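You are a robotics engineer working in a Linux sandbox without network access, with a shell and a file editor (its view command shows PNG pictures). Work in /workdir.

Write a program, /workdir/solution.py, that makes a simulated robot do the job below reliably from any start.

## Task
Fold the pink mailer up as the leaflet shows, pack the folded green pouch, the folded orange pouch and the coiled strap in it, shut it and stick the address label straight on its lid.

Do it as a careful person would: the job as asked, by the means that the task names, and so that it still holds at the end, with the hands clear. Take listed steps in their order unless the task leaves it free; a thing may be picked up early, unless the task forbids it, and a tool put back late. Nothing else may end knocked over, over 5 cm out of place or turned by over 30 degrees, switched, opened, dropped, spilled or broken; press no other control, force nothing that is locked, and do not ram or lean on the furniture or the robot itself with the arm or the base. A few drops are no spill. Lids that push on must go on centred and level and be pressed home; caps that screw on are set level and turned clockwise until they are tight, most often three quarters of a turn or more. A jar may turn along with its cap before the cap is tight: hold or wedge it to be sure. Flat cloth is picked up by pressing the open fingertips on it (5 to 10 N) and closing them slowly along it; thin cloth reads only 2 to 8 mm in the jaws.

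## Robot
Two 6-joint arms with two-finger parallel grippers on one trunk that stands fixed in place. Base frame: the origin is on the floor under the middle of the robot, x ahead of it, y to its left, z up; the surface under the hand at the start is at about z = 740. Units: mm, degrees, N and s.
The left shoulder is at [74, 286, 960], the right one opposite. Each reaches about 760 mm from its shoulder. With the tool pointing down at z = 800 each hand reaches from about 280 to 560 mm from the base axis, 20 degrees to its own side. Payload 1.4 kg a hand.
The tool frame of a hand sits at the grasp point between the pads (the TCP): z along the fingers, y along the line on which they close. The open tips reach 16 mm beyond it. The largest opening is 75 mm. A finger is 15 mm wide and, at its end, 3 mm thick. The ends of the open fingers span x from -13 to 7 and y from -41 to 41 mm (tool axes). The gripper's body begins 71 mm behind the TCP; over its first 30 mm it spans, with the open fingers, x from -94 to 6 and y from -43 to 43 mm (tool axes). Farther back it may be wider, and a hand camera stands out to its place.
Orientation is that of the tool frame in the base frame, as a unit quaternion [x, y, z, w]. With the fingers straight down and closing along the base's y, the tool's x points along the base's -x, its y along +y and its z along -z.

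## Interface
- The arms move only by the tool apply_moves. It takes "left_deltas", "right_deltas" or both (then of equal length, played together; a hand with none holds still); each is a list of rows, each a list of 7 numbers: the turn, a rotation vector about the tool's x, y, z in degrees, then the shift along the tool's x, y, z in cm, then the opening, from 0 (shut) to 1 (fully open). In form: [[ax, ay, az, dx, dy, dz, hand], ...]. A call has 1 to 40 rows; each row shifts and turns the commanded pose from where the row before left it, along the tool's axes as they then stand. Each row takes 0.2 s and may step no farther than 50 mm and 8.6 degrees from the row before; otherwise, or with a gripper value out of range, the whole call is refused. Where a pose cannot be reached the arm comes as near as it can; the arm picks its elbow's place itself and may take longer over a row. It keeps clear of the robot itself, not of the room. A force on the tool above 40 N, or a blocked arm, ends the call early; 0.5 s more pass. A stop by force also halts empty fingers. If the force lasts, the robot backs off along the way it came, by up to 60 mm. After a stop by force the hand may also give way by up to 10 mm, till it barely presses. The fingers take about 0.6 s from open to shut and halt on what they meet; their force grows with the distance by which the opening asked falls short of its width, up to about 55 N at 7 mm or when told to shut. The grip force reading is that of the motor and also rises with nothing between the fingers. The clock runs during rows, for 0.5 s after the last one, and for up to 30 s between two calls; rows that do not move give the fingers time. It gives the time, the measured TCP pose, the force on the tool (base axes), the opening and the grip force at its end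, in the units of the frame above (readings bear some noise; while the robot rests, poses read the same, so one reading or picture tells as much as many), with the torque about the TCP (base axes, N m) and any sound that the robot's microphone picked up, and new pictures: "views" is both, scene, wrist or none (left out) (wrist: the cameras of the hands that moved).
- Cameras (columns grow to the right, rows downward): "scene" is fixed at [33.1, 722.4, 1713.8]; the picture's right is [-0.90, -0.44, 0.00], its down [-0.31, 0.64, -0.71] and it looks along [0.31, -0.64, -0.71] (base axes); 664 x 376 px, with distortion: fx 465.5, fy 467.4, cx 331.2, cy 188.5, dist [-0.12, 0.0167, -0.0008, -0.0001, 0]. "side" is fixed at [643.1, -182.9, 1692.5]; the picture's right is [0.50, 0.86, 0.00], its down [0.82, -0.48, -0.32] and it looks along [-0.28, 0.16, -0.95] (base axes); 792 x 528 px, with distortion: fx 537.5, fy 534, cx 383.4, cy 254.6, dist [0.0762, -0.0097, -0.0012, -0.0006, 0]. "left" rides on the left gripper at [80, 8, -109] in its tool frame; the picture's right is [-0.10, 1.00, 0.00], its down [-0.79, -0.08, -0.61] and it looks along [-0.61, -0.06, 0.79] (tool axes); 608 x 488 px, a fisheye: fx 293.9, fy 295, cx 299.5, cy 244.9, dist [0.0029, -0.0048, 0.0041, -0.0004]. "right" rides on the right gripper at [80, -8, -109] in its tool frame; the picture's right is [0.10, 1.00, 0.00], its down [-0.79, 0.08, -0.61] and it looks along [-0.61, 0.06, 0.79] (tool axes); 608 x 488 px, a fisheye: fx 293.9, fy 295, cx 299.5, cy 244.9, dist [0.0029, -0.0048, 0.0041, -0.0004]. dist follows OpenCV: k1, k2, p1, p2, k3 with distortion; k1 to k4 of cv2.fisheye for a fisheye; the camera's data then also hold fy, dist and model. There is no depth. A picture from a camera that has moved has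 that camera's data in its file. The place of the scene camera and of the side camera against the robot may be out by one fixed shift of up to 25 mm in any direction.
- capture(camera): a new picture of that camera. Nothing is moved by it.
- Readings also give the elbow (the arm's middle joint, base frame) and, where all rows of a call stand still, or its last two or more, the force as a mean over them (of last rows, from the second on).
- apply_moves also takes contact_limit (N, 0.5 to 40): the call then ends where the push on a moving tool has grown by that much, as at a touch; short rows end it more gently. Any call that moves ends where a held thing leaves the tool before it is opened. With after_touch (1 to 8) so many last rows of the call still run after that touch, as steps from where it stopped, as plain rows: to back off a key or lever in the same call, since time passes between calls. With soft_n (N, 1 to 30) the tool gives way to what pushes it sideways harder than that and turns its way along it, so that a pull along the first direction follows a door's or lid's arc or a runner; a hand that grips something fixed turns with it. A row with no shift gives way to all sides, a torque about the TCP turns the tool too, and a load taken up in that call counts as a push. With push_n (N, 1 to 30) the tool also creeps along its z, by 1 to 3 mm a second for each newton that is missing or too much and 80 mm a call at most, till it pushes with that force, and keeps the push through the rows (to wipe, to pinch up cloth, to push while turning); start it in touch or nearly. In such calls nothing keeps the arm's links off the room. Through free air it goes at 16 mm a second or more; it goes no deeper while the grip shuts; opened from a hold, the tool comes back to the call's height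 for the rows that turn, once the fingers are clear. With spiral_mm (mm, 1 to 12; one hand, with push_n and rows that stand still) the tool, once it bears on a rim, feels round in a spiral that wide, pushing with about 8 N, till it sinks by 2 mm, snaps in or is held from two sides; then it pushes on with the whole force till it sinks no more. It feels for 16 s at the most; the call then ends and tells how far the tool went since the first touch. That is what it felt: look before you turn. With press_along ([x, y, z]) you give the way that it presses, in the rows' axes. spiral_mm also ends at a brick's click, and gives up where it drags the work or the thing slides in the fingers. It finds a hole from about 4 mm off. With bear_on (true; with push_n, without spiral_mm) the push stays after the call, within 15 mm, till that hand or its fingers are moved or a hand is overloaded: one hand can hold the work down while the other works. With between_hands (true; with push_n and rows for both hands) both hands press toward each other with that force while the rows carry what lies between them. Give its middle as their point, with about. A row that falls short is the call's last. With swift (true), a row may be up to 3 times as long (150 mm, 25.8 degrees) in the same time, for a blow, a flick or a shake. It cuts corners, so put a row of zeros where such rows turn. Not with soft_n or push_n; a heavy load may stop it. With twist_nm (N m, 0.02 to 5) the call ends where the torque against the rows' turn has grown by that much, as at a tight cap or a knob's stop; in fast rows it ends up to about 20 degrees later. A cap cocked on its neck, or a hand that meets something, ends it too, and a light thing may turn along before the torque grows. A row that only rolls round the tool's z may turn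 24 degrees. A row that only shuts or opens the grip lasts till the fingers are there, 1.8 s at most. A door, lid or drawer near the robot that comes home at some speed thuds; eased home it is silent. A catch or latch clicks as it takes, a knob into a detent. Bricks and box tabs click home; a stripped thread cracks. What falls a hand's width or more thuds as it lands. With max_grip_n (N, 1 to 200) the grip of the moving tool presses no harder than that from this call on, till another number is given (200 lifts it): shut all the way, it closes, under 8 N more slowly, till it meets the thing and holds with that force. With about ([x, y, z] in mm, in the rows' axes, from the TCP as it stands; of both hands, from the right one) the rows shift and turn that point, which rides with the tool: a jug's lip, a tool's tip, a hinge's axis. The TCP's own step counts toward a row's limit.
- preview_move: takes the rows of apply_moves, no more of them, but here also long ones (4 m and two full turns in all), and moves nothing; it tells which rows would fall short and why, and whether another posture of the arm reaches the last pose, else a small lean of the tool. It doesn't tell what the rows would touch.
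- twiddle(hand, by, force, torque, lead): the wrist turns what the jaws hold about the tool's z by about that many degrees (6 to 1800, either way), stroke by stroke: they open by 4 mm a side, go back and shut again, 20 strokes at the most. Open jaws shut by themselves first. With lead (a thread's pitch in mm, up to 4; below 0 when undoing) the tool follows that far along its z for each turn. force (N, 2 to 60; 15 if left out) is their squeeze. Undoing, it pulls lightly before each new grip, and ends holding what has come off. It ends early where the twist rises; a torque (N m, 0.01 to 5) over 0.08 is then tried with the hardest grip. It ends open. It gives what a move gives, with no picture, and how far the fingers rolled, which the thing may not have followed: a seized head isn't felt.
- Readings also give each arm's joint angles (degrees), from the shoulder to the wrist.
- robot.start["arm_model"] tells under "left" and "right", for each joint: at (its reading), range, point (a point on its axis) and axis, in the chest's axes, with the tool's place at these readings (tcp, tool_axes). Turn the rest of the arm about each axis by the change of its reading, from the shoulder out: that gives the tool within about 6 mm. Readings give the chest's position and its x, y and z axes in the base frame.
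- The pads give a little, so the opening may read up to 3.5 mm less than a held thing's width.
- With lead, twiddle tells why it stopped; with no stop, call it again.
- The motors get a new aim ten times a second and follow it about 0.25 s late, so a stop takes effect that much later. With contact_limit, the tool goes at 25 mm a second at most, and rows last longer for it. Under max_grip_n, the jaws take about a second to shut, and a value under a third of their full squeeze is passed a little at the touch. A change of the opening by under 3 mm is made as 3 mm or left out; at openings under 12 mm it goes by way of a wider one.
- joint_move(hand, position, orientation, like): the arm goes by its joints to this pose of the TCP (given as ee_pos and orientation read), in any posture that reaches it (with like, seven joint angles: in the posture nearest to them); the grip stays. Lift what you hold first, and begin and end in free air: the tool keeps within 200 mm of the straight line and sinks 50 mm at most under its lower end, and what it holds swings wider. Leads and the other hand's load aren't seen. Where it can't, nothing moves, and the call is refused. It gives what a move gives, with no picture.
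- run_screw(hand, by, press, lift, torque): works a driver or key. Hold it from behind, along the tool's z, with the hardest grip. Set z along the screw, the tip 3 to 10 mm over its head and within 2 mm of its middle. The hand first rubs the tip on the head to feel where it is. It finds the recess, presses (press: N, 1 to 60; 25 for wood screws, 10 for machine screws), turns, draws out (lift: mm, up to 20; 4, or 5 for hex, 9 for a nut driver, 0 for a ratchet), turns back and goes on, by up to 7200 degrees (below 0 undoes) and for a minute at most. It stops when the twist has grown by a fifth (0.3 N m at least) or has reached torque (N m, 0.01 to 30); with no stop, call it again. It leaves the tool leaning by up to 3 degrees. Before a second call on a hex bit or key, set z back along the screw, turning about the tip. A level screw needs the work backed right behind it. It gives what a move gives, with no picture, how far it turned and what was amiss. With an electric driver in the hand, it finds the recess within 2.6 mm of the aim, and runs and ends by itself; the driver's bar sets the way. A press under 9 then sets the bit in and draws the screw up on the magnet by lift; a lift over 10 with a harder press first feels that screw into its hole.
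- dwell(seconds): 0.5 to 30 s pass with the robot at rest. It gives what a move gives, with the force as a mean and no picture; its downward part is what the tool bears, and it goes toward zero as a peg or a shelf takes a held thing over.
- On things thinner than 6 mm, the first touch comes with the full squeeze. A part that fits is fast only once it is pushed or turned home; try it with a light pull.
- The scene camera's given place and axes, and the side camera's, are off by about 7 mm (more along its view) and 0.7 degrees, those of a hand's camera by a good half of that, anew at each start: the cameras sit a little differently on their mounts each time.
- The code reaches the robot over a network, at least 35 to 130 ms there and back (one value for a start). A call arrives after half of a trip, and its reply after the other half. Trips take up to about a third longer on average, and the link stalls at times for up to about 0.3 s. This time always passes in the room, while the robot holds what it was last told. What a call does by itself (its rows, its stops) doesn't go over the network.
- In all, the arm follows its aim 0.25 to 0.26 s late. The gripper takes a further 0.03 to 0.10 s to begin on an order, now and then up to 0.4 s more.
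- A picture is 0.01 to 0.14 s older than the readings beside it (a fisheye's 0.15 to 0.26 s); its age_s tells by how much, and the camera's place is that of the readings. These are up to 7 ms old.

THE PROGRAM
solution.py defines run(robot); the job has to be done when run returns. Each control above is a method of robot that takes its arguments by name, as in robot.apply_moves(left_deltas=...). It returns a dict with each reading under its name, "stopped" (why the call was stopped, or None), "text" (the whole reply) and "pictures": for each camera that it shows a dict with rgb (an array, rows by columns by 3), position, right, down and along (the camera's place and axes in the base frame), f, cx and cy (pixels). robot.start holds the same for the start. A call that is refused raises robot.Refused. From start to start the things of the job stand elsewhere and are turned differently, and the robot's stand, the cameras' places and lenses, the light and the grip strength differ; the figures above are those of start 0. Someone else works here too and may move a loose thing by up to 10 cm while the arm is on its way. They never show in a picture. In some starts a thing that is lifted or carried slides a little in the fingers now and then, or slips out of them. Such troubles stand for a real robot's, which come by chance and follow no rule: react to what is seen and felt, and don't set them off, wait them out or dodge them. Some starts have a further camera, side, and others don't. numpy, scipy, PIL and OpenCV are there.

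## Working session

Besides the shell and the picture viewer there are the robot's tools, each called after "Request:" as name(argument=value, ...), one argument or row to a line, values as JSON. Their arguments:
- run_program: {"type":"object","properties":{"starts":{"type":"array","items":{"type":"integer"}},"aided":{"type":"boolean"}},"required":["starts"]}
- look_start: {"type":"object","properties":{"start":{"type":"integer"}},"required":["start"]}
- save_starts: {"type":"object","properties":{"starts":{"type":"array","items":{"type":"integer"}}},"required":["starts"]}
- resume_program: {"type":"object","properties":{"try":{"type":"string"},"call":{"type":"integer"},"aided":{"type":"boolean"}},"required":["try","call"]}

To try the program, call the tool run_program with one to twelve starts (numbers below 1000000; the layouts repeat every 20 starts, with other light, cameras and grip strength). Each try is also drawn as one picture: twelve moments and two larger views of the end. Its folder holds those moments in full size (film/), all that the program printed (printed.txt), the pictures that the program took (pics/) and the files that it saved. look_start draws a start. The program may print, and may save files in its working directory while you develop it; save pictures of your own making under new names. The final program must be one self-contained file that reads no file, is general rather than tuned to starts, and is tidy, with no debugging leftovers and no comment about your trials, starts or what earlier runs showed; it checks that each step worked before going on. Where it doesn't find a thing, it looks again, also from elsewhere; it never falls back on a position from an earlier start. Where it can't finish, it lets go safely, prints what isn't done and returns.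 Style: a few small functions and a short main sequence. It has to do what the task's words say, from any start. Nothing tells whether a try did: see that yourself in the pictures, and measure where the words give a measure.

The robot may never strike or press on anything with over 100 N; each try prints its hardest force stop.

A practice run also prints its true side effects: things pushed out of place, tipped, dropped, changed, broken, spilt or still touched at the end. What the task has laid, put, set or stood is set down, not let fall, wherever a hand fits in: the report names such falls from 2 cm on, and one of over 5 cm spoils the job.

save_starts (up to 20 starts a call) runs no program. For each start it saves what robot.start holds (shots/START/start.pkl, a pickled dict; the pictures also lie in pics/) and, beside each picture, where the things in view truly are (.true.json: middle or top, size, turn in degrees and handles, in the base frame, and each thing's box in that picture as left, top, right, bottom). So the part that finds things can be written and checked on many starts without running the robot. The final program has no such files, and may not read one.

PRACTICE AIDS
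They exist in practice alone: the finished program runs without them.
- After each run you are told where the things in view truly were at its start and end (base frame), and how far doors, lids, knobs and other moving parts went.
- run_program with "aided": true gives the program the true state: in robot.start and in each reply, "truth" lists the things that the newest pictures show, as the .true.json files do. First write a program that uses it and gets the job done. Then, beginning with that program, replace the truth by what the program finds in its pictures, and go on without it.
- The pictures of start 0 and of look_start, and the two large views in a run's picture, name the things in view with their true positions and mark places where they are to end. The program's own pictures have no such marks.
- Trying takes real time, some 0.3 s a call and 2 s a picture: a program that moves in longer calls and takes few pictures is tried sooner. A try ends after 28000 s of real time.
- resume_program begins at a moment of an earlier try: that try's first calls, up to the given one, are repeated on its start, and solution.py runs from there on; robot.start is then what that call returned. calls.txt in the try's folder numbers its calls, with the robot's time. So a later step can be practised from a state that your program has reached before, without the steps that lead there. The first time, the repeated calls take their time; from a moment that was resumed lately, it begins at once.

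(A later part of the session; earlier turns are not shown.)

```bash
cd /workdir; cat dev/s2.py
```

```text
from exp import *
def frame(x,y,yaw): return pose(rot(Z,yaw),[x,y,740])
def D(ln,az): return np.array([-np.sin(np.radians(ln))*np.cos(np.radians(az)),np.sin(np.radians(ln))*np.sin(np.radians(az)),-np.cos(np.radians(ln))])
OUT=(1,0,0); NEAR=(0,-1,0)
def hold(b,s,u=45,v=0,F=20,ln=8,fw=20,x=NEAR,z=2.7):
    h=HAND[s]; H=lambda dz,f=0:b.W(s,[u,v,z+dz],L(-ln,fw),x=x,force=(0,0,-f))
    b.path({h:[H(85),H(12)]}); b.path({h:[H(0),H(0,F)]},30); b.tell(h,'hold')
def unhold(b,s,d=85):
    h=HAND[s]; b.path({h:[(b.goal[h],None),b.up(h,d)]})
def curl(b,s,p,d,x,tilt,F=23,grip=6,fw=0):
    h=HAND[s]; d=np.array(d,float)
    def C(z,t,g,f=0): return b.W(s,[*p,z],rot(d,fw)@(-Z*polar(t)[0]+d*polar(t)[1]),x=x,gap=g,pad=-d,force=(0,0,-f),at=np.interp(t,(-3,3),(.35,1)))
    b.path({h:[C(60,-3,75),C(12,-3,75)]}); b.path({h:[C(2.7,-3,75),C(2.7,-3,75,F)]},30)
    T,g,w=C(2.7,-3,69,F); b.path({h:[(T,45,w)]*8},max_grip_n=grip); g=b.last[h+'_finger_gap']
    b.path({h:[(T,45,w) for T,_,w in (C(2.7,t,g,F) for t in np.linspace(-3,tilt,6))]},spin=12); b.tell(h,'tilt')
def uncurl(b,s):
    h=HAND[s]; b.path({h:[(b.goal[h],75,b.load[h])]*3+[(b.goal[h],75),b.up(h,50)]},max_grip_n=200)
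def precurl(b,s):
    curl(b,s,(151,0),X,NEAR,35); b.wait(3); b.look('curl',(HAND[s],)); uncurl(b,s)
    b.path({HAND[s]:[b.W(s,[230,0,110],L(-10),gap=40)]}); b.look('rest',(HAND[s],),True)
def wallpt(k,a,r,off=0):
    v,z=np.array([56.6,1.4])+r*polar(a)+off*polar(a-90); return k*v,z
def wallf(k,a,f,steep=0):
    F=f*polar(a+90+steep); return (0,k*F[0],F[1])
def back_wall(b):
    def P(a,u,r,ln,az,f=0,off=0,steep=0): return b.W(1,[u,*wallpt(1,a,r,off)],D(ln,az),force=wallf(1,a,f,steep))
    b.path({'right':[P(25,170,160,45,30),P(8,125,195,60,30)]})
    curl(b,-1,(110,48),Y,OUT,5,grip=8); b.look('curl',('left',))
    b.path({'right':[P(2,100,198,62,30),P(3,56,198,62,30)]},60); b.tell('right'); uncurl(b,-1); b.look('under',('right',))
    hold(b,-1,50,-35,ln=25,fw=0,x=OUT)
    up=lambda A:[P(a,np.interp(a,(5,25),(55,48)),198-max(0,a-60)/3,62,30-a/3.2,min(a/15,1.2),min(a/10,5)) for a in A]
    b.path({'right':up(np.arange(5,81,5))},100); b.tell('right'); b.look('up',('right',)); b.wait(2)
    b.path({'right':[w[:2] for w in up(np.arange(75,24,-10))]},100); unhold(b,-1); b.look('low',('right',),True)
    hold(b,-1,152,-15,ln=30,fw=0)
    b.path({'right':up(np.arange(30,96,5))+[P(105,10,175,55,0,1.3,5),P(120,10,150,48,0,1.5,5),P(135,10,130,42,0,1.9,5)]},100); b.tell('right'); b.look('over',('right',))
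    b.path({'right':[P(136,10,100,38,0,2.5,4),P(137,10,70,34,0,3.6,3),P(138,10,48,30,0,5.3,3)]},60); b.tell('right'); b.look('slid',('right',))
    b.path({'right':[P(141,10,48,30,0,12,2,12),P(149,10,48,30,0,27,1,12)]},20); b.tell('right'); b.look('press',('right',))
    b.wait(6); b.look('held',('right',))
    b.path({'right':[P(140,10,48,30,0,5,3),P(125,30,50,42,0,2,7),P(105,50,50,52,0,1,8),P(80,70,50,52,0,0,10),P(70,120,50,52,0,0,14),P(70,190,80,45,10,0,14)]},80); b.look('rest',('right','side'),True)
def cage_front(b,G):
    C=lambda s,u,v,z,M,f=(0,0,0): b.W(s,[u,v,z],L(-10,0),x=OUT,M=M,force=f)
    both=lambda *w:{HAND[s]:[C(s,*x) for x in w] for s in(1,-1)}
    M=b.M
    b.path(both((163,-72,80,M),(163,-72,15,M)))
    b.path(both((163,-72,0,M,(0,0,-2)),*[(148,-60,0,blend(M,G,t),(-2,2,-2)) for t in np.linspace(0,1,6)]),50)
    b.path(both((160,-70,2,G),(163,-72,60,G)),80); b.M=G; b.look('moved',follow=True)
def front_curl(b):
    curl(b,1,(55,-46),-Y,OUT,15,F=22,grip=8); b.look('curl',('right',)); b.wait(4); uncurl(b,1); b.look('rest',('right',),True)
def front_wall(b):
    def P(a,r,n=0,f=0,ln=28,depth=0):
        v,z=np.array([56.6,1.4])+r*polar(a)+1.4*polar(a-90); F=f*polar(a+90)-n*polar(a)
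        return b.W(1,[65,-v,z],L(-np.interp(a,(10,90),(5,30)),ln),x=OUT,gap=np.interp(a,(60,100),(45,25)),pad=-Y,depth=depth,force=(0,-F[0],F[1]))
    b.path({'right':[P(60,80,ln=10,depth=9),P(30,78,depth=9),P(8,70,depth=9)]}); hold(b,-1,50,8,F=25,ln=30,fw=16,x=OUT)
    b.path({'right':[P(8,60,depth=9),P(8,60,4,0,depth=9)]},25); b.tell('right'); b.look('pad',('right',))
    for A in((12,20,30),(40,50,60),(70,80,90,100)):
        b.path({'right':[P(a,60,np.interp(a,(20,55),(4,0)),min(3.8,(a-8)/4),depth=9) if a<=60 else P(a,51,0,4.5,ln=30-(a-60)/8) for a in A]},30); b.tell('right'); b.look(f'a{A[-1]}',('right',)); b.need('f',A[-1]-20)
    b.path({'right':[P(a,51,0,f,ln=25) for a,f in((90,2),(70,0),(45,0))]+[P(45,90)]},60); b.look('rest',('right',),True)
def angle(b,h,k):
    p=tf(inv(b.M)@b.real(h),TIP); return np.degrees(np.arctan2(p[2]-1.4,k*p[1]-56.6))+3
def fpush(b,s,a,f=0,r=48,off=2.5,steep=0,u=30):
    return b.W(s,[u,*wallpt(-1,a,r,off)],L(-15,np.interp(a,(45,90,140),(24,33,22))),x=OUT,force=wallf(-1,a,f,steep))
def front_over(b):
    P=lambda *a,**k:fpush(b,1,*a,**k)
    unhold(b,-1); hold(b,-1,150,0,ln=25,fw=15)
    b.path({'right':[P(50,0,85,14),P(45,0,50,10)]})
    b.path({'right':[P(a,np.clip((a-55)/9,0,5.3)) for a in range(55,136,10)]},50); b.look('135',('right',))
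    for f in range(12,31,3):
        a=angle(b,'right',-1); b.path({'right':[P(a+3,f,off=1.5,steep=12)]*8},20); b.look(f'{f} {angle(b,"right",-1):.0f}',('right',))
        if angle(b,'right',-1)>149: break
    b.path({'right':[P(150,10,off=1.5,steep=12)]},20); b.wait(3); b.look('held',('right',))
    b.path({'right':[P(140,5),P(120,2),P(100,0),P(80),P(70),P(70,0,100,10)]},60); b.look('rest',('right','side'),True)
def earway(b,s,k,e,off=5,f=0,hgt=20,r=40,wall=84):
    up=np.r_[0,k*polar(wall)[0],polar(wall)[1]]; inn=np.r_[0,-k*polar(wall)[1],polar(wall)[0]]
    c,n=polar(e); rad=c*X+n*inn; tan=-n*X+c*inn; p=np.array([92.4,k*56.6,1.4])+hgt*up+r*rad-off*tan
    if k>0: return b.W(s,p,D(48,np.interp(e,(-40,0,70,150),(-15,12,42,75))),force=f*tan)
    return b.W(s,p-np.interp(e,(110,150),(5,0))*tan,D(42,np.interp(e,(-30,0,50),(15,5,-12))),x=OUT,force=f*tan)
def ear(b,s,k,e0=-20,peak=150):
    h=HAND[s]; E=lambda *a,**kw:earway(b,s,k,*a,**kw)
    b.path({h:[E(e0,14,hgt=95,r=85),E(e0,16,r=70,hgt=30),E(e0,16)]})
    b.path({h:[E(e,5,min(1.6,(e-e0)/15)) for e in range(e0,peak+1,10)]},70); b.tell(h); b.wait(3); b.look('ear',(h,))
    b.path({h:[E(e) for e in (130,105,85,65)]+[E(55,15,hgt=75,r=60)]},90); b.look('rest',(h,),True)
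def bpush(b,s,a,off=9,u=78,r=42,f=0): return b.W(s,[u,*wallpt(1,a,r,off)],D(52,0),force=wallf(1,a,f))
def restore(b,s):
    h=HAND[s]; P=lambda *a,**k:bpush(b,s,*a,**k)
    away=[P(72,14),P(72,14,130),P(72,14,180,80)]
    b.path({h:away[::-1]}); b.path({h:[P(91,7,f=1)]},40); b.look('up',(h,)); b.path({h:away})
    P=lambda *a,**k:fpush(b,s,*a,u=70,**k)
    away=[P(72,0,45,10),P(72,0,100,10)]
    b.path({h:away[::-1]}); b.path({h:[P(91,1,45,2)]},40); b.look('up',(h,)); b.path({h:away}); b.look('restored',(h,),True)
def raise_(b,s):
    h=HAND[s]; O=np.array([95.7,1.4])
    def C(al,ga,r,ln,f=0,gap=0,az=30):
        u,z=O+61.1*polar(al)+6.8*polar((al+ga)/2)+r*polar(ga)+3*polar(ga-90); fu,fz=f*polar(ga+90)
        return b.W(s,[u,-5,z],D(ln,az),force=(fu,0,fz),gap=gap)
    S=lambda u,z,ln=57:b.W(s,[u,-5,z],D(ln,15))
    b.path({h:[S(250,70,45),S(245,12)]}); b.path({h:[S(240,3),S(205,3)]},40)
    b.path({h:[C(al,al+25,38,57,1.2,az=15+al/6) for al in range(0,51,10)]+[C(al,al+28,40,55,2) for al in range(60,91,10)]},60); b.tell(h); b.look('up',(h,))
def straddle(b,s,ga,r,ln,fw=22,f=0,slack=1,v=-5):
    P=np.array([95.7,62.5])+6.8*polar((90+ga)/2)+r*polar(ga)+1.4*polar(ga-90)
    gap=min(75,(97+slack-P[0])/np.cos(np.radians(ln))); fu,fz=f*polar(ga+90)
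    z=rot(Y,ln)@rot(X,fw)@-Z
    return b.W(s,[P[0],v,P[1]],z,x=rot(Y,ln)@-Y,gap=gap,pad=-X,force=(fu,0,fz))
def palm(b,s,z,f,gap,fw=48,v=34):
    T,g,w=b.W(s,[92.3,v,z],L(0,fw),gap=gap); F=-f*Z
    return T,g,np.r_[F,np.cross(T[:3,:3]@[6,0,-71]/1000,F)]
def roll(b,s):
    h=HAND[s]; S=lambda *a,**k:straddle(b,s,*a,**k); P=lambda *a,**k:palm(b,s,*a,**k)
    raise_(b,s)
    b.path({h:[S(120,40,55,22,2,v=-5),S(140,40,50,28,2.5,v=8),S(160,40,42,36,2.5,v=20),S(180,38,33,42,2.5,v=28)]},40,25); b.tell(h); b.look('180',(h,))
    for A in(((200,40,25,45),(220,42,15,48)),((240,42,7,48),),((256,44,2,48),)):
        b.path({h:[S(*a,f=2.5 if a[0]<230 else 1.5,v=34) for a in A]},30,20); b.tell(h); b.look(str(A[-1][0]),(h,))
    b.path({h:[P(16,0,14)]},20); b.tell(h); b.look('14',(h,))
    b.path({h:[P(12,5,14)]},15); b.tell(h); b.look('dn',(h,))
    b.path({h:[P(10,20,14)]},15); b.tell(h); b.look('press',(h,))
    b.path({h:[P(10,20,0)]*5}); b.tell(h); b.look('pinch',(h,))
    b.path({h:[P(10,0,14),P(14,0,30)]}); b.look('open',(h,'side'))

def ready(b,*S): b.path({HAND[s]:[b.W(s,[200,-50,120],D(25,50))] for s in S})
def hold(b,s,u=45,v=-5,F=20,ln=8,fw=28,x=NEAR,z=2.7):
    h=HAND[s]; H=lambda dz,f=0:b.W(s,[u,v,z+dz],L(-ln,fw),x=x,force=(0,0,-f))
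    b.path({h:[H(85),H(12)]}); b.path({h:[H(0),H(0,F)]},30); b.tell(h,'hold')
def curl(b,s,p,d,x,tilt,F=23,grip=6,fw=0,span=71):
    h=HAND[s]; d=np.array(d,float)
    for t0,at in((-3.5,.25),(-4.5,.1),(-6,0)):
        def C(z,t,g,f=0): return b.W(s,[*p,z],rot(d,fw)@(-Z*polar(t)[0]+d*polar(t)[1]),x=x,gap=g,pad=-d,force=(0,0,-f),at=np.interp(t,(t0,t0+6),(at,1)))
        b.path({h:[C(60,t0,75),C(12,t0,75)]},max_grip_n=200); b.path({h:[C(2.7,t0,75),C(2.7,t0,75,F)]},30)
        T,g,w=C(2.7,t0,span-2,F); b.path({h:[(T,span-11,w)]*8},max_grip_n=grip); g=b.last[h+'_finger_gap']; b.tell(h,'shut')
        if g>span-9: break
        b.path({h:[(T,g),b.up(h,20)]})
    b.path({h:[(T,span-16,w) for T,_,w in (C(2.7,t,g,F) for t in np.linspace(t0,tilt,6))]},spin=12); b.tell(h,'tilt')
def press_wall(b,P,key,goal=149):
    a=138; h='right'
    for f in range(12,36,2):
        b.path({h:[P(a+2,f)]*8},20); b.tell(h); b.look(f'{f}',(h,),only=('bwall','fwall','Rbear','Rfear')); a=b.now.get(key,a+5)
        if a>=goal: break
    b.path({h:[P(a,9)]},40); b.wait(3); b.look('held',(h,))
def back_up(b):
    def P(a,u,r,ln,az,f=0,off=0,steep=0): return b.W(1,[u,*wallpt(1,a,r,off)],D(ln,az),force=wallf(1,a,f,steep))
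    b.path({'right':[P(25,170,160,45,30),P(8,125,195,60,30)]})
    curl(b,-1,(110,48),Y,OUT,5,grip=8,span=66); b.look('curl',('left',))
    b.path({'right':[P(2,100,198,62,30),P(3,56,198,62,30)]},60); b.tell('right'); uncurl(b,-1); b.look('under',('right',))
    hold(b,-1,50,-35,ln=25,fw=0,x=OUT)
    up=lambda A:[P(a,np.interp(a,(5,25),(55,48)),198-max(0,a-60)/3,62,30-a/3.2,min(a/15,1.2),min(a/10,5)) for a in A]
    b.path({'right':up(np.arange(5,81,5))},100); b.tell('right'); b.look('up',('right',)); b.wait(2)
    b.path({'right':[w[:2] for w in up(np.arange(75,24,-10))]},100); unhold(b,-1); b.look('low',('right',),True)
    hold(b,-1,152,-15,ln=30,fw=0)
    b.path({'right':up(np.arange(30,96,5))+[P(105,10,175,55,0,1.3,5),P(120,10,150,48,0,1.5,5),P(135,10,130,42,0,1.9,5)]},100); b.tell('right'); b.look('over',('right',))
    b.path({'right':[P(136,10,100,38,0,2.5,4),P(137,10,70,34,0,3.6,3),P(138,10,48,30,0,5.3,3)]},60); b.tell('right'); b.look('slid',('right',))
    press_wall(b,lambda a,f:P(a,10,48,30,0,f,2,12),'b')
    b.path({'right':[P(140,10,48,30,0,5,3),P(125,30,50,42,0,2,7),P(105,50,50,52,0,1,8),P(80,70,50,52,0,0,10),P(70,120,50,52,0,0,22),P(70,190,80,45,10,0,22)]},80); b.look('rest',('right','side'),True)
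def shove(b,G):
    both=lambda *w:{HAND[s]:[b.W(s,[78,v,z],L(-24,34),x=OUT,M=M) for v,z,M in w] for s in(1,-1)}
    b.path(both((20,90,b.M),(30,16,b.M))); b.path(both(*[(53,16,blend(b.M,G,t)) for t in np.linspace(0,1,4)]),50); b.M=G
    b.path(both((25,20,G),(10,90,G))); b.look('shoved',('right',),True)
def front_curl(b):
    b.path({'right':[b.W(1,[100,-70,90],L(0,5),x=OUT,gap=75)]})
    curl(b,1,(55,-46),-Y,OUT,15,F=22,grip=8); b.look('curl',('right',)); b.wait(3); uncurl(b,1); b.look('rest',('right',),True)
def front_over(b):
    P=lambda *a,**k:fpush(b,1,*a,**k)
    unhold(b,-1); b.path({'left':[b.W(-1,[130,-20,100],L(-25,20),x=OUT)]}); hold(b,-1,150,0,ln=25,fw=20,x=OUT)
    b.path({'right':[P(50,0,85,14),P(45,0,50,10)]})
    b.path({'right':[P(a,np.clip((a-55)/9,0,5.3)) for a in range(55,136,10)]},50); b.look('135',('right',)); b.need('f',120)
    press_wall(b,lambda a,f:P(a,f,off=1.5,steep=12),'f')
    b.path({'right':[P(140,5),P(120,2),P(100,0),P(80),P(70),P(70,0,100,10)]},60); b.look('rest',('right','side'),True)
def earway(b,s,k,e,off=5,f=0,hgt=20,r=None,wall=84):
    up=np.r_[0,k*polar(wall)[0],polar(wall)[1]]; inn=np.r_[0,-k*polar(wall)[1],polar(wall)[0]]
    r=r or np.interp(e,(-40,10),(52,38))
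    c,n=polar(e); rad=c*X+n*inn; tan=-n*X+c*inn; p=np.array([92.4,k*56.6,1.4])+hgt*up+r*rad-off*tan
    if k>0: return b.W(s,p,D(48,np.interp(e,(-30,0,70,150),(10,15,45,80))),force=f*tan)
    return b.W(s,p-np.interp(e,(110,150),(5,0))*tan,D(42,np.interp(e,(-30,0,50),(15,5,-2))),x=OUT,force=f*tan)
def uncurl(b,s):
    h=HAND[s]; b.path({h:[(b.goal[h],75,b.load[h]*.8),(b.goal[h],75),b.up(h,50)]},max_grip_n=200)
def front_over(b):
    P=lambda *a,**k:fpush(b,1,*a,u=35,**k)
    unhold(b,-1,30); hold(b,-1,30,30,F=25,ln=28,fw=20,x=OUT)
    b.path({'right':[P(50,0,85,14),P(45,0,50,10)]})
    b.path({'right':[P(a,np.clip((a-55)/9,0,5.3)) for a in range(55,136,10)]},50); b.look('135',('right',)); b.need('f',110)
    press_wall(b,lambda a,f:P(a,f,off=1.5,steep=12),'f')
    b.path({'right':[P(140,5),P(120,2),P(100,0),P(80),P(70),P(70,0,100,10)]},60); b.look('rest',('right','side'),True)
def fpush(b,s,a,f=0,r=48,off=2.5,steep=0,u=45,ln=32):
    return b.W(s,[u,*wallpt(-1,a,r,off)],L(-np.interp(a,(45,90),(20,ln)),np.interp(a,(45,90,140),(24,36,26))),x=OUT,force=wallf(-1,a,f,steep))
def front_over(b):
    P=lambda *a,**k:fpush(b,1,*a,**k)
    unhold(b,-1,30); hold(b,-1,45,30,F=19,ln=34,fw=20,x=OUT)
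    b.path({'right':[P(50,0,85,14),P(45,0,50,10)]})
    b.path({'right':[P(a,np.clip((a-55)/9,0,5.3)) for a in range(55,136,10)]},50); b.look('135',('right',)); b.need('f',120)
    press_wall(b,lambda a,f:P(a,f,off=1.5,steep=12),'f')
    b.path({'right':[P(140,5),P(120,2),P(100,0),P(80),P(70),P(70,0,100,10)]},60); b.look('rest',('right','side'),True)
def safe(f):
    def run(robot):
        try: f(robot)
        except Halt: pass
    return run
def lean_on(b,h,ways,speed=50,k=1.2,spin=35):
    """the other hand, which holds the box down, takes up the sideways part of the push"""
    o='left' if h=='right' else 'right'; T=b.goal[o]; down=b.load[o][2]
    def counter(w):
        F=np.r_[-k*w[2][:2],down] if len(w)>2 else np.r_[0,0,down]; F[:2]*=min(1,6/(np.linalg.norm(F[:2])+1e-6))
        return T,None,np.r_[F,np.cross(T[:3,:3]@TIP/1000,F)]
    b.path({h:ways,o:[counter(w) for w in ways]},speed,spin)
def front_over(b):
    P=lambda *a,**k:fpush(b,1,*a,**k)
    unhold(b,-1,30); hold(b,-1,40,30,F=17,ln=34,fw=20,x=OUT)
    b.path({'right':[P(50,0,85,14),P(45,0,52,10)]})
    lean_on(b,'right',[P(a,np.clip((a-55)/11,0,5),r=52,steep=np.interp(a,(70,100),(0,15))) for a in range(55,136,10)]); b.look('135',('right',),True); b.need('f',110)
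    press_wall(b,lambda a,f:P(a,f,off=1.5,steep=15),'f')
    b.path({'right':[P(140,5),P(120,2),P(100,0),P(80),P(70),P(70,0,100,10)]},60); b.look('rest',('right','side'),True)
def press_wall(b,P,key,goal=149):
    h='right'; a=min(138,b.now.get(key,138)+8)
    for f in range(8,36,2):
        if a>130 and f<12: continue
        lean_on(b,h,[P(a+2,f)]*8,20,1 if a<130 else 0); b.tell(h); b.look(f'{f}',(h,),True,only=('bwall','fwall','Rbear','Rfear')); a=b.now.get(key,a+5)
        if a>=goal: break
    lean_on(b,h,[P(a,9)],40,0); b.wait(3); b.look('held',(h,))
def bpush(b,s,a,off=8,u=120,r=125,f=0): return b.W(s,[u,*wallpt(1,a,r,off)],D(58,0),force=wallf(1,a,f))
def restore(b,s,to=94):
    h=HAND[s]; P=lambda *a,**k:bpush(b,s,*a,**k)
    away=[P(68,12),P(68,12,175),bpush(b,s,100,0,190,110)]
    b.path({h:away[::-1]}); b.path({h:[P(80),P(to,f=.5)]},60); b.look('up',(h,)); b.path({h:[P(80)]+away})
    P=lambda *a,**k:fpush(b,s,*a,u=70,ln=20,**k)
    away=[P(72,0,45,10),P(72,0,100,10)]
    b.path({h:away[::-1]}); b.path({h:[P(to-2,1,45,2)]},40); b.look('up',(h,)); b.path({h:away}); b.look('restored',(h,),True)
def seat(b,s,v=0,F=20,u=91):
    h=HAND[s]; H=lambda z,f=0:b.W(s,[u,v,z],L(-5,20),x=NEAR,gap=0,force=(0,0,-f))
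    b.path({h:[H(120),H(75)]}); b.path({h:[H(64),H(64,5)]},20); b.tell(h); b.look('5',(h,)); b.path({h:[H(63.5,F)]},20); b.tell(h); b.wait(2); b.look('seat',(h,))
    b.path({h:[H(64),H(110)]}); b.look('rest',(h,),True)
def raise_(b,s,v=22):
    h=HAND[s]; O=np.array([95.7,1.4])
    def C(al,ga,r,ln,f=0,gap=0,az=30):
        u,z=O+61.1*polar(al)+6.8*polar((al+ga)/2)+r*polar(ga)+3*polar(ga-90); fu,fz=f*polar(ga+90)
        return b.W(s,[u,v,z],D(ln,az),force=(fu,0,fz),gap=gap)
    S=lambda u,z,ln=55:b.W(s,[u,v,z],D(ln,15))
    b.path({h:[S(250,70,45),S(245,12)]}); b.path({h:[S(240,3),S(205,3)]},40)
    b.path({h:[C(al,al+25,38,56,1.2,az=15+al/3) for al in range(0,51,10)]+[C(al,al+28,40,56,2,az=15+al/3.5) for al in range(60,91,10)]},60); b.tell(h); b.look('up',(h,))
def roll(b,s,v=28):
    h=HAND[s]; S=lambda *a,**k:straddle(b,s,*a,v=v,**k); P=lambda *a,**k:palm(b,s,*a,v=v+2,**k)
    raise_(b,s,v)
    lean_on(b,h,[S(120,40,50,34,2),S(140,40,48,37,2.5),S(160,40,42,40,2.5),S(180,38,33,43,2.5)],40,1,25); b.tell(h); b.look('180',(h,))
    lean_on(b,h,[S(*a,f=2.5 if a[0]<230 else 1.5) for a in((200,40,25,45),(220,42,15,48),(240,42,7,48))],30,0,20); b.tell(h); b.look('240',(h,))
    b.path({h:[S(256,44,2,48),P(20,0,13)]},20); b.tell(h); b.look('13',(h,))
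    b.path({h:[P(16,0,0)]*5},max_grip_n=15); b.tell(h); b.look('pinch',(h,))
    b.path({h:[P(12,5,0),P(10,20,0)]},15); b.tell(h); b.look('press',(h,))
    b.path({h:[P(10,0,14),P(14,0,30)]},max_grip_n=200); b.look('open',(h,)); b.path({h:[b.back(h,70)]})
def jaws(b,s,z,gap,f=0,v=30,fw=47,ln=0):
    T,g,w=b.W(s,[97.5-max(gap,9)/2,v,z],L(-ln,fw),gap=gap); F=-f*Z
    return T,g,np.r_[F,np.cross(T[:3,:3]@[6,0,-71]/1000,F)]
def roll_in(b,s,v=28):
    h=HAND[s]; S=lambda *a,**k:straddle(b,s,*a,v=v,**k); P=lambda *a,**k:jaws(b,s,*a,**k)
    lean_on(b,h,[S(*a,f=2.5) for a in((200,41,24,45),(220,45,12,47),(236,48,3,47))]+[P(17,36,1)],30,0,20); b.tell(h); b.look('240',(h,))
    b.path({h:[P(17,26),P(19,18),P(20,10),P(20,0)]+[P(20,0)]*3},20); b.tell(h); b.look('pinch',(h,))
    if b.last[h+'_finger_gap']>11: raise Halt
    b.path({h:[P(19,11),P(15,11,3),P(11,11,20)]},15); b.tell(h); b.look('press',(h,))
    b.path({h:[P(12,14),P(16,30)]}); b.look('open',(h,)); b.path({h:[b.back(h,70)]})
def ease(b,s,F):
    h=HAND[s]; T=b.goal[h]; F=-F*Z; b.path({h:[(T,None,np.r_[F,np.cross(T[:3,:3]@TIP/1000,F)])]})
def roll_in(b,s,v=28):
    h=HAND[s]; S=lambda *a,**k:straddle(b,s,*a,v=v,**k); P=lambda *a,**k:jaws(b,s,*a,**k)
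    lean_on(b,h,[S(*a,f=2.5) for a in((200,41,24,45),(220,45,12,47),(236,48,3,47))]+[P(17,36,1)],30,0,20); b.tell(h); b.look('240',(h,)); ease(b,-s,8)
    b.path({h:[P(17,g) for g in(32,28,24,20,17,14,10)]+[P(18,0)]*3},20); b.tell(h); b.look('pinch',(h,))
    if b.last[h+'_finger_gap']>11: raise Halt
    b.path({h:[P(17,11),P(15,11,3),P(11,11,20)]},15); b.tell(h); b.look('press',(h,))
    b.path({h:[P(12,14),P(16,30)]}); b.look('open',(h,)); b.path({h:[b.back(h,70)]})
def grab(b,s,F=12,v=-25,fw=43):
    h=HAND[s]; G=lambda z,g,f=0:b.W(s,[92.3,v,z],L(0,fw),gap=g,force=(0,0,-f))
    b.path({h:[G(95,36),G(45,36)]}); b.path({h:[G(45,0)]*4+[G(45,0,F)]},max_grip_n=200); b.tell(h,'grab')
def ungrab(b,s):
    h=HAND[s]; b.path({h:[(b.goal[h],None),(b.goal[h],36),b.back(h,45)]})
def lidframe(lid): return turn_about([0,56.6,62.1],X,lid)
def wingway(b,s,e,off=5,f=0,hgt=54,r=38,lid=None):
    c,n=polar(e); rad=np.array([c,-n,0]); tan=np.array([-n,-c,0]); F=lidframe(c*f*4 if lid is None else lid)
    p=tf(F,np.array([85,56.6,62.1+hgt])+r*rad-off*tan)
    return b.W(s,p,D(np.interp(e,(0,150),(52,56)),np.interp(e,(-20,0,70,160),(0,8,45,85))),force=f*tan)
def wing(b,s,peak=160):
    h=HAND[s]; E=lambda *a,**kw:wingway(b,s,*a,**kw)
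    b.path({h:[E(90,90,r=60),E(0,16,r=95),E(0,16)]})
    for A in(range(0,81,10),range(90,peak+1,10)): lean_on(b,h,[E(e,5,min(2.8,e/8)) for e in A],70,1); b.tell(h); b.look('wing',(h,))
    b.wait(3); b.look('held',(h,))
    lean_on(b,h,[E(e) for e in (135,110,85,65)]+[E(60,30,r=80)],90); b.look('rest',(h,),True)
def tuckway(b,t,lid=0,al=20,u=30,r=32,gap=0,m=0,back=0):
    F=lidframe(lid)@turn_about([0,56.6,171.9],X,t); R=F[:3,:3]
    T,g,w=b.W(1,tf(F,[u,56.6,171.9+r+back]),R@L(-al),x=R@X,gap=gap,force=(0,m/.11,0))
    w[3:]+=b.M[:3,0]*m+np.cross((tf(b.M@F,[u,56.6,171.9])-tf(T,TIP))/1000,w[:3])
    return T,g,w
def tuck(b,lid0=0):
    h='right'; K=lambda *a,**k:tuckway(b,*a,al=20,u=58,**k)
    b.path({h:[K(45,lid0-15,gap=60,back=75),K(25,lid0-3,gap=60,back=45),K(20,lid0,gap=60)]}); b.look('over',(h,))
    b.path({h:[K(20,lid0)]*5},max_grip_n=15); b.tell(h)
    for A in(((40,-3),(65,-8)),((88,-16),(108,-26))): lean_on(b,h,[K(t,l,m=.19) for t,l in A],100,1,30); b.tell(h); b.look('tuck',(h,))
    b.wait(3); lean_on(b,h,[K(85,-10,m=.08),K(65,-3),K(65,-3,gap=40),K(65,-3,gap=40,back=45)],100,1,30); b.look('rest',(h,),True)
def grab(b,s,F=12):
    h=HAND[s]; G=lambda z,g,f=0:b.W(s,[56,-56.6,z],L(-40,0),x=OUT,gap=g,force=(0,0,-f))
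    b.path({h:[G(95,30),G(42,30)]}); b.path({h:[G(42,0)]*4+[G(42,0,F)]},max_grip_n=200); b.tell(h,'grab')
def ell(a): return polar(a+90)
def corner(lid): return np.array([56.6,62.1])+109.8*ell(lid)
def wedge(b,lid,t,dA,dB,F=3,u=10,al=18,off=2.5):
    C=corner(lid); A=C-dA*ell(lid)+off*polar(lid); B=C+dB*ell(lid+t)+off*polar(lid+t); d=A-B; fw=np.degrees(np.arctan2(d[1],d[0]))
    R=rot(X,fw); return b.W(1,[u,*(A+B)/2],R@L(-al),x=R@X,gap=np.linalg.norm(d),force=(0,0,-F))
def nose(b,lid,t,F,fw,off=2.5,r=15,u=10,al=18,gap=26,tilt=0):
    B=corner(lid)+r*ell(lid+t)+off*polar(lid+t); R=rot(X,fw)
    return b.W(1,[u,*B],R@L(-al),x=R@X,gap=gap,pad=-Y,force=(0,-F*np.sin(np.radians(tilt)),-F*np.cos(np.radians(tilt))))
def shut(b,lid=-4,t=58):
    h='right'; N=lambda *a,**k:nose(b,*a,**k); G=lambda *a,**k:wedge(b,*a,**k)
    b.path({h:[N(lid,t,0,25,50,r=30),N(lid,t,0,22,12)]})
    b.path({h:[N(lid,t,0,22),N(lid+3,t+3,4,21,tilt=10),N(10,t+6,5,18,tilt=8),N(20,t+8,4.5,14,tilt=3)]},30); b.tell(h); b.look('20',(h,),True)
    b.path({h:[N(30,t+8,3.5,9),N(40,t+8,2.8,4),N(50,t+8,2.4,0)]},40); b.tell(h); b.look('50',(h,),True)
    b.path({h:[G(55,70,17,17,2.4),G(56,80,26,26,2.4),G(56,92,34,34,2.4)]},30); b.tell(h); b.look('92',(h,),True)
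    b.path({h:[G(56,105,35,35,2.4),G(57,118,35,33,2.4)]},30); b.tell(h); b.look('118',(h,),True)
    b.path({h:[G(64,118,35,31,2.4),G(70,114,35,28,2.4)]},30); b.tell(h); b.look('in',(h,),True)
def lower(b,lid=-4,t=58):
    h='right'; N=lambda *a,**k:nose(b,*a,**k,gap=0)
    b.path({h:[N(lid,t,0,25,50,r=30),N(lid,t,0,22,12)]})
    b.path({h:[N(lid,t,0,22),N(lid+3,t+3,4,21,tilt=10),N(10,t+8,5,18,tilt=8),N(20,t+14,4.5,14,tilt=3),N(30,t+12,3.5,10),N(40,t+9,2.8,8),N(50,t+7,2.4,8,r=13),N(65,t+5,2.2,8,r=11,tilt=-5),N(78,t+3,2.2,8,r=9,tilt=-8)],},40); b.tell(h); b.wait(2); b.look('down',(h,),True)
    b.path({h:[N(l,t,0,10) for l in(65,50,40)]+[N(40,t,0,15,35,r=30)]},60); b.look('rest',(h,),True)
def tuck_in(b,lid=46,t=58):
    h='right'; N=lambda l,t,f,off=2.5,r=36:nose(b,l,t,f,np.interp(l+t,(100,180),(20,55)),off,r,u=10,al=20,gap=0,tilt=90-l-t)
    S=lambda z,f=0:b.W(-1,[-10,81,z],L(-25,0),x=OUT,force=(0,0,-f))
    b.path({'left':[b.W(-1,[90,70,130],L(-25,10),x=OUT),S(70),S(10)]}); b.path({'left':[S(0),S(0,12)]},30); b.tell('left')
    b.path({h:[N(lid,t,0,14)]})
    b.path({h:[N(lid,t,0)]+[N(lid+(a-t)/9,a,(a-t)*.08) for a in range(70,101,10)]},40); b.tell(h); b.look('100',(h,),True)
    b.path({h:[N(53,114,4.3),N(58,114,4.3)]},30); b.tell(h); b.look('114',(h,),True)
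    b.path({h:[N(64,112,4.2,r=34),N(69,110,4,r=32)]},30); b.tell(h); b.look('in',(h,),True)
    b.path({h:[N(69,102,0,r=32),N(69,100,0,20,r=25)]},30); b.look('free',(h,),True)
def lidtop(b,lid,f,off=1.5,d=95,u=10):
    return b.W(1,[u,*(np.array([56.6,62.1])+d*ell(lid)+off*polar(lid))],L(-20,8),x=OUT,force=(0,0,-f))
def home(b):
    h='right'; P=lambda *a,**k:lidtop(b,*a,**k)
    b.path({h:[b.up(h,45),P(68,0,25),P(68,0)]}); b.path({h:[P(75,2),P(90,4)]},30); b.tell(h); b.look('4N',(h,))
    b.path({h:[P(90,14)]},30); b.tell(h); b.wait(3); b.look('14N',(h,))
    b.path({h:[P(90,0),P(90,0,60)]}); unhold(b,-1); b.look('rest',(h,),True); b.wait(6); b.look('later',(h,),True)
def tuck_over(b,t0=58,peak=155):
    h='right'; N=lambda l,t,f,off=3.5,r=40:nose(b,l,t,f,np.interp(l+t,(60,150),(25,62)),off,r,u=35,al=22,gap=0,tilt=90-l-t)
    b.path({h:[N(-4,t0,0,30,50),N(-4,t0,0,12)]})
    lean_on(b,h,[N(np.interp(a,(58,80,100,150),(-4,5,3,-13)),a,min(4.6,(a-t0)*.09)) for a in np.linspace(t0,peak,11)],50,1); b.tell(h); b.wait(3); b.look('peak',(h,))
    lean_on(b,h,[N(-6,130,1),N(-4,105,0),N(-4,85,0),N(-4,80,0,20)],70); b.look('rest',(h,),True)
def shut(b,lid=-4,t=90):
    h='right'; N=lambda *a,**k:nose(b,*a,gap=30,r=12,**k); G=lambda *a,**k:wedge(b,*a,**k)
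    b.path({h:[N(lid,t,0,22,15)]})
    b.path({h:[N(lid,t,0,22),N(lid+3,t+4,5,21,tilt=14),N(10,t+10,5,17,tilt=10),N(20,t+8,4.3,11,tilt=3)]},30); b.tell(h); b.look('20',(h,),True)
    b.path({h:[N(30,t+5,3.2,5),G(42,t+3,20,20,2.4),G(50,t+3,20,20,2)]},40); b.tell(h); b.look('50',(h,),True)
    b.path({h:[G(50,t,34,34,1,off=4),G(50,t,36,36,1.5)]},30); b.tell(h); b.look('deep',(h,),True)
    b.path({h:[G(52,105,36,36,1.8),G(54,118,36,36,1.8)]},30); b.tell(h); b.look('118',(h,),True)
    b.path({h:[G(62,118,35,33,2.2),G(69,114,35,29,2.2)]},30); b.tell(h); b.look('in',(h,),True)
def home(b):
    h='right'; P=lambda *a,**k:lidtop(b,*a,**k)
    T,g,w=wedge(b,69,100,35,29,2.2); C=corner(69)-35*ell(69)
    A=lambda l,f,fw,off=2.5,g=60:b.W(1,[10,*(corner(l)-33*ell(l)+off*polar(l))],rot(X,fw)@L(-18),x=OUT,gap=g,pad=Y,force=(0,0,-f))
    b.path({h:[A(69,2.5,25),A(72,2.7,5),A(76,2.7,-5,g=30),A(80,3,0,g=0),A(90,4,5,g=0)]},30); b.tell(h); b.look('4N',(h,))
    b.path({h:[A(90,14,5,g=0)]},30); b.tell(h); b.wait(3); b.look('14N',(h,))
    b.path({h:[A(90,0,5,g=0),A(90,0,5,60,0)]}); b.look('rest',(h,),True); b.wait(6); b.look('later',(h,),True)
def home(b):
    h='right'; G=lambda *a,**k:wedge(b,*a,**k)
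    b.path({h:[G(72,112,35,28,3.2),G(77,106,33,21,3.4)]},20); b.tell(h); b.look('77',(h,),True)
    A=lambda l,f,fw,off=2.5,g=60:b.W(1,[10,*(corner(l)-30*ell(l)+off*polar(l))],rot(X,fw)@L(-18),x=OUT,gap=g,pad=Y,force=(0,0,-f))
    b.path({h:[A(77,3.2,20,g=50),A(78,3.2,0,g=50)]},20); b.tell(h); b.look('open',(h,),True)
    b.path({h:[A(84,3.5,-5,g=50),A(90,4,-5,g=50)]},20); b.tell(h); b.look('4N',(h,),True)
    b.path({h:[A(90,14,-5,g=50)]},30); b.tell(h); b.wait(3); b.look('14N',(h,),True)
    b.path({h:[A(90,0,-5,g=50),A(90,0,-5,60,50)]}); b.look('rest',(h,),True); b.wait(6); b.look('later',(h,'side'),True)
def lab(b,M,v,z,gap,p=30,u=0,x=(1,0,0),be=0,force=(0,0,0)):
    R=rot(X,-p)@rot(Z,be); return b.W(-1,[-u,v,z],R@Y,x=R@np.array(x,float),gap=gap,M=M,force=force)
def label(b,p=30):
    h='left'; t=b.look('l',('side',))['address label']; M=frame(*t['centre'][:2],t['yaw']); K=lambda *a,**k:lab(b,M,*a,p=p,**k)
    def say(tag):
        T=b.look(tag,(h,),only=()); print('   ',{k:v for k,v in T.get('address label',{}).items() if k not in('name','box')})
    b.path({'right':[b.W(1,[170,-20,170],D(25,50))]})
    b.path({h:[b.W(-1,[200,-20,170],L(-10,20),x=OUT),K(-75,130,24)]}); say('over'); b.path({h:[K(-60,78,24),K(-29,75,24)]},50); b.tell(h); say('in')
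    b.path({h:[K(-29,75,0)]*4},max_grip_n=30); b.tell(h); say('pinch')
    b.path({h:[K(-31,90,0)]},20); b.tell(h); say('15')
    b.path({h:[K(-35,115,0)]},20); b.tell(h); say('40')
    b.path({h:[K(-45,150,0)]},40); b.tell(h); say('75'); b.look('x',('scene','side'))
def nudge(b,G):
    h='right'; P=lambda v,z,M:b.W(1,[8,v+3,z],L(-12,22),x=OUT,gap=0,M=M)
    b.path({h:[P(-75,110,b.M),P(-72,28,b.M)]}); b.path({h:[P(-63,28,blend(b.M,G,t)) for t in(0,.5,1)]},50); b.M=G
    b.path({h:[P(-75,30,G),P(-75,120,G)]}); b.look('nudged',(h,),True)
def stick(b,p=32):
    h='left'; K=lambda *a,**k:lab(b,b.M,*a,p=p,u=19,**k)
    def say(tag,c=h):
        T=b.look(tag,(c,),only=()); t=T.get('address label'); print('   ',t and (tf(inv(b.M),t['centre']),t['yaw'],t['tilt'],t['foot_top_z']))
    R=lambda u,v,z,f=0:b.W(1,[u,v,z],L(-35,-5),x=OUT,force=(0,0,-f))
    b.path({'right':[R(150,40,110)]}); b.path({h:[K(-15,150,0),K(-15,112,0)]}); say('over')
    b.path({h:[K(-15,101,0),K(-21,88,0),K(-26,76,0),K(-27,68,0)]},20); b.tell(h); say('down')
    b.path({'right':[R(25,25,90),R(25,25,70)]}); b.path({'right':[R(25,25,61),R(25,25,61,8)]},30); b.tell('right'); say('held')
    b.path({h:[K(-26,70,8),K(-25,72,12)]},20); b.tell(h); say('open')
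    b.path({h:[K(-60,72,12)]},20); b.tell(h); say('out')
    b.path({h:[K(-70,120,12),b.W(-1,[170,-20,150],L(-10,20),x=OUT)]}); say('away','right')
    b.path({'right':[R(25,25,61),R(25,25,120)]}); say('free','right'); b.wait(4); say('later','right')
```

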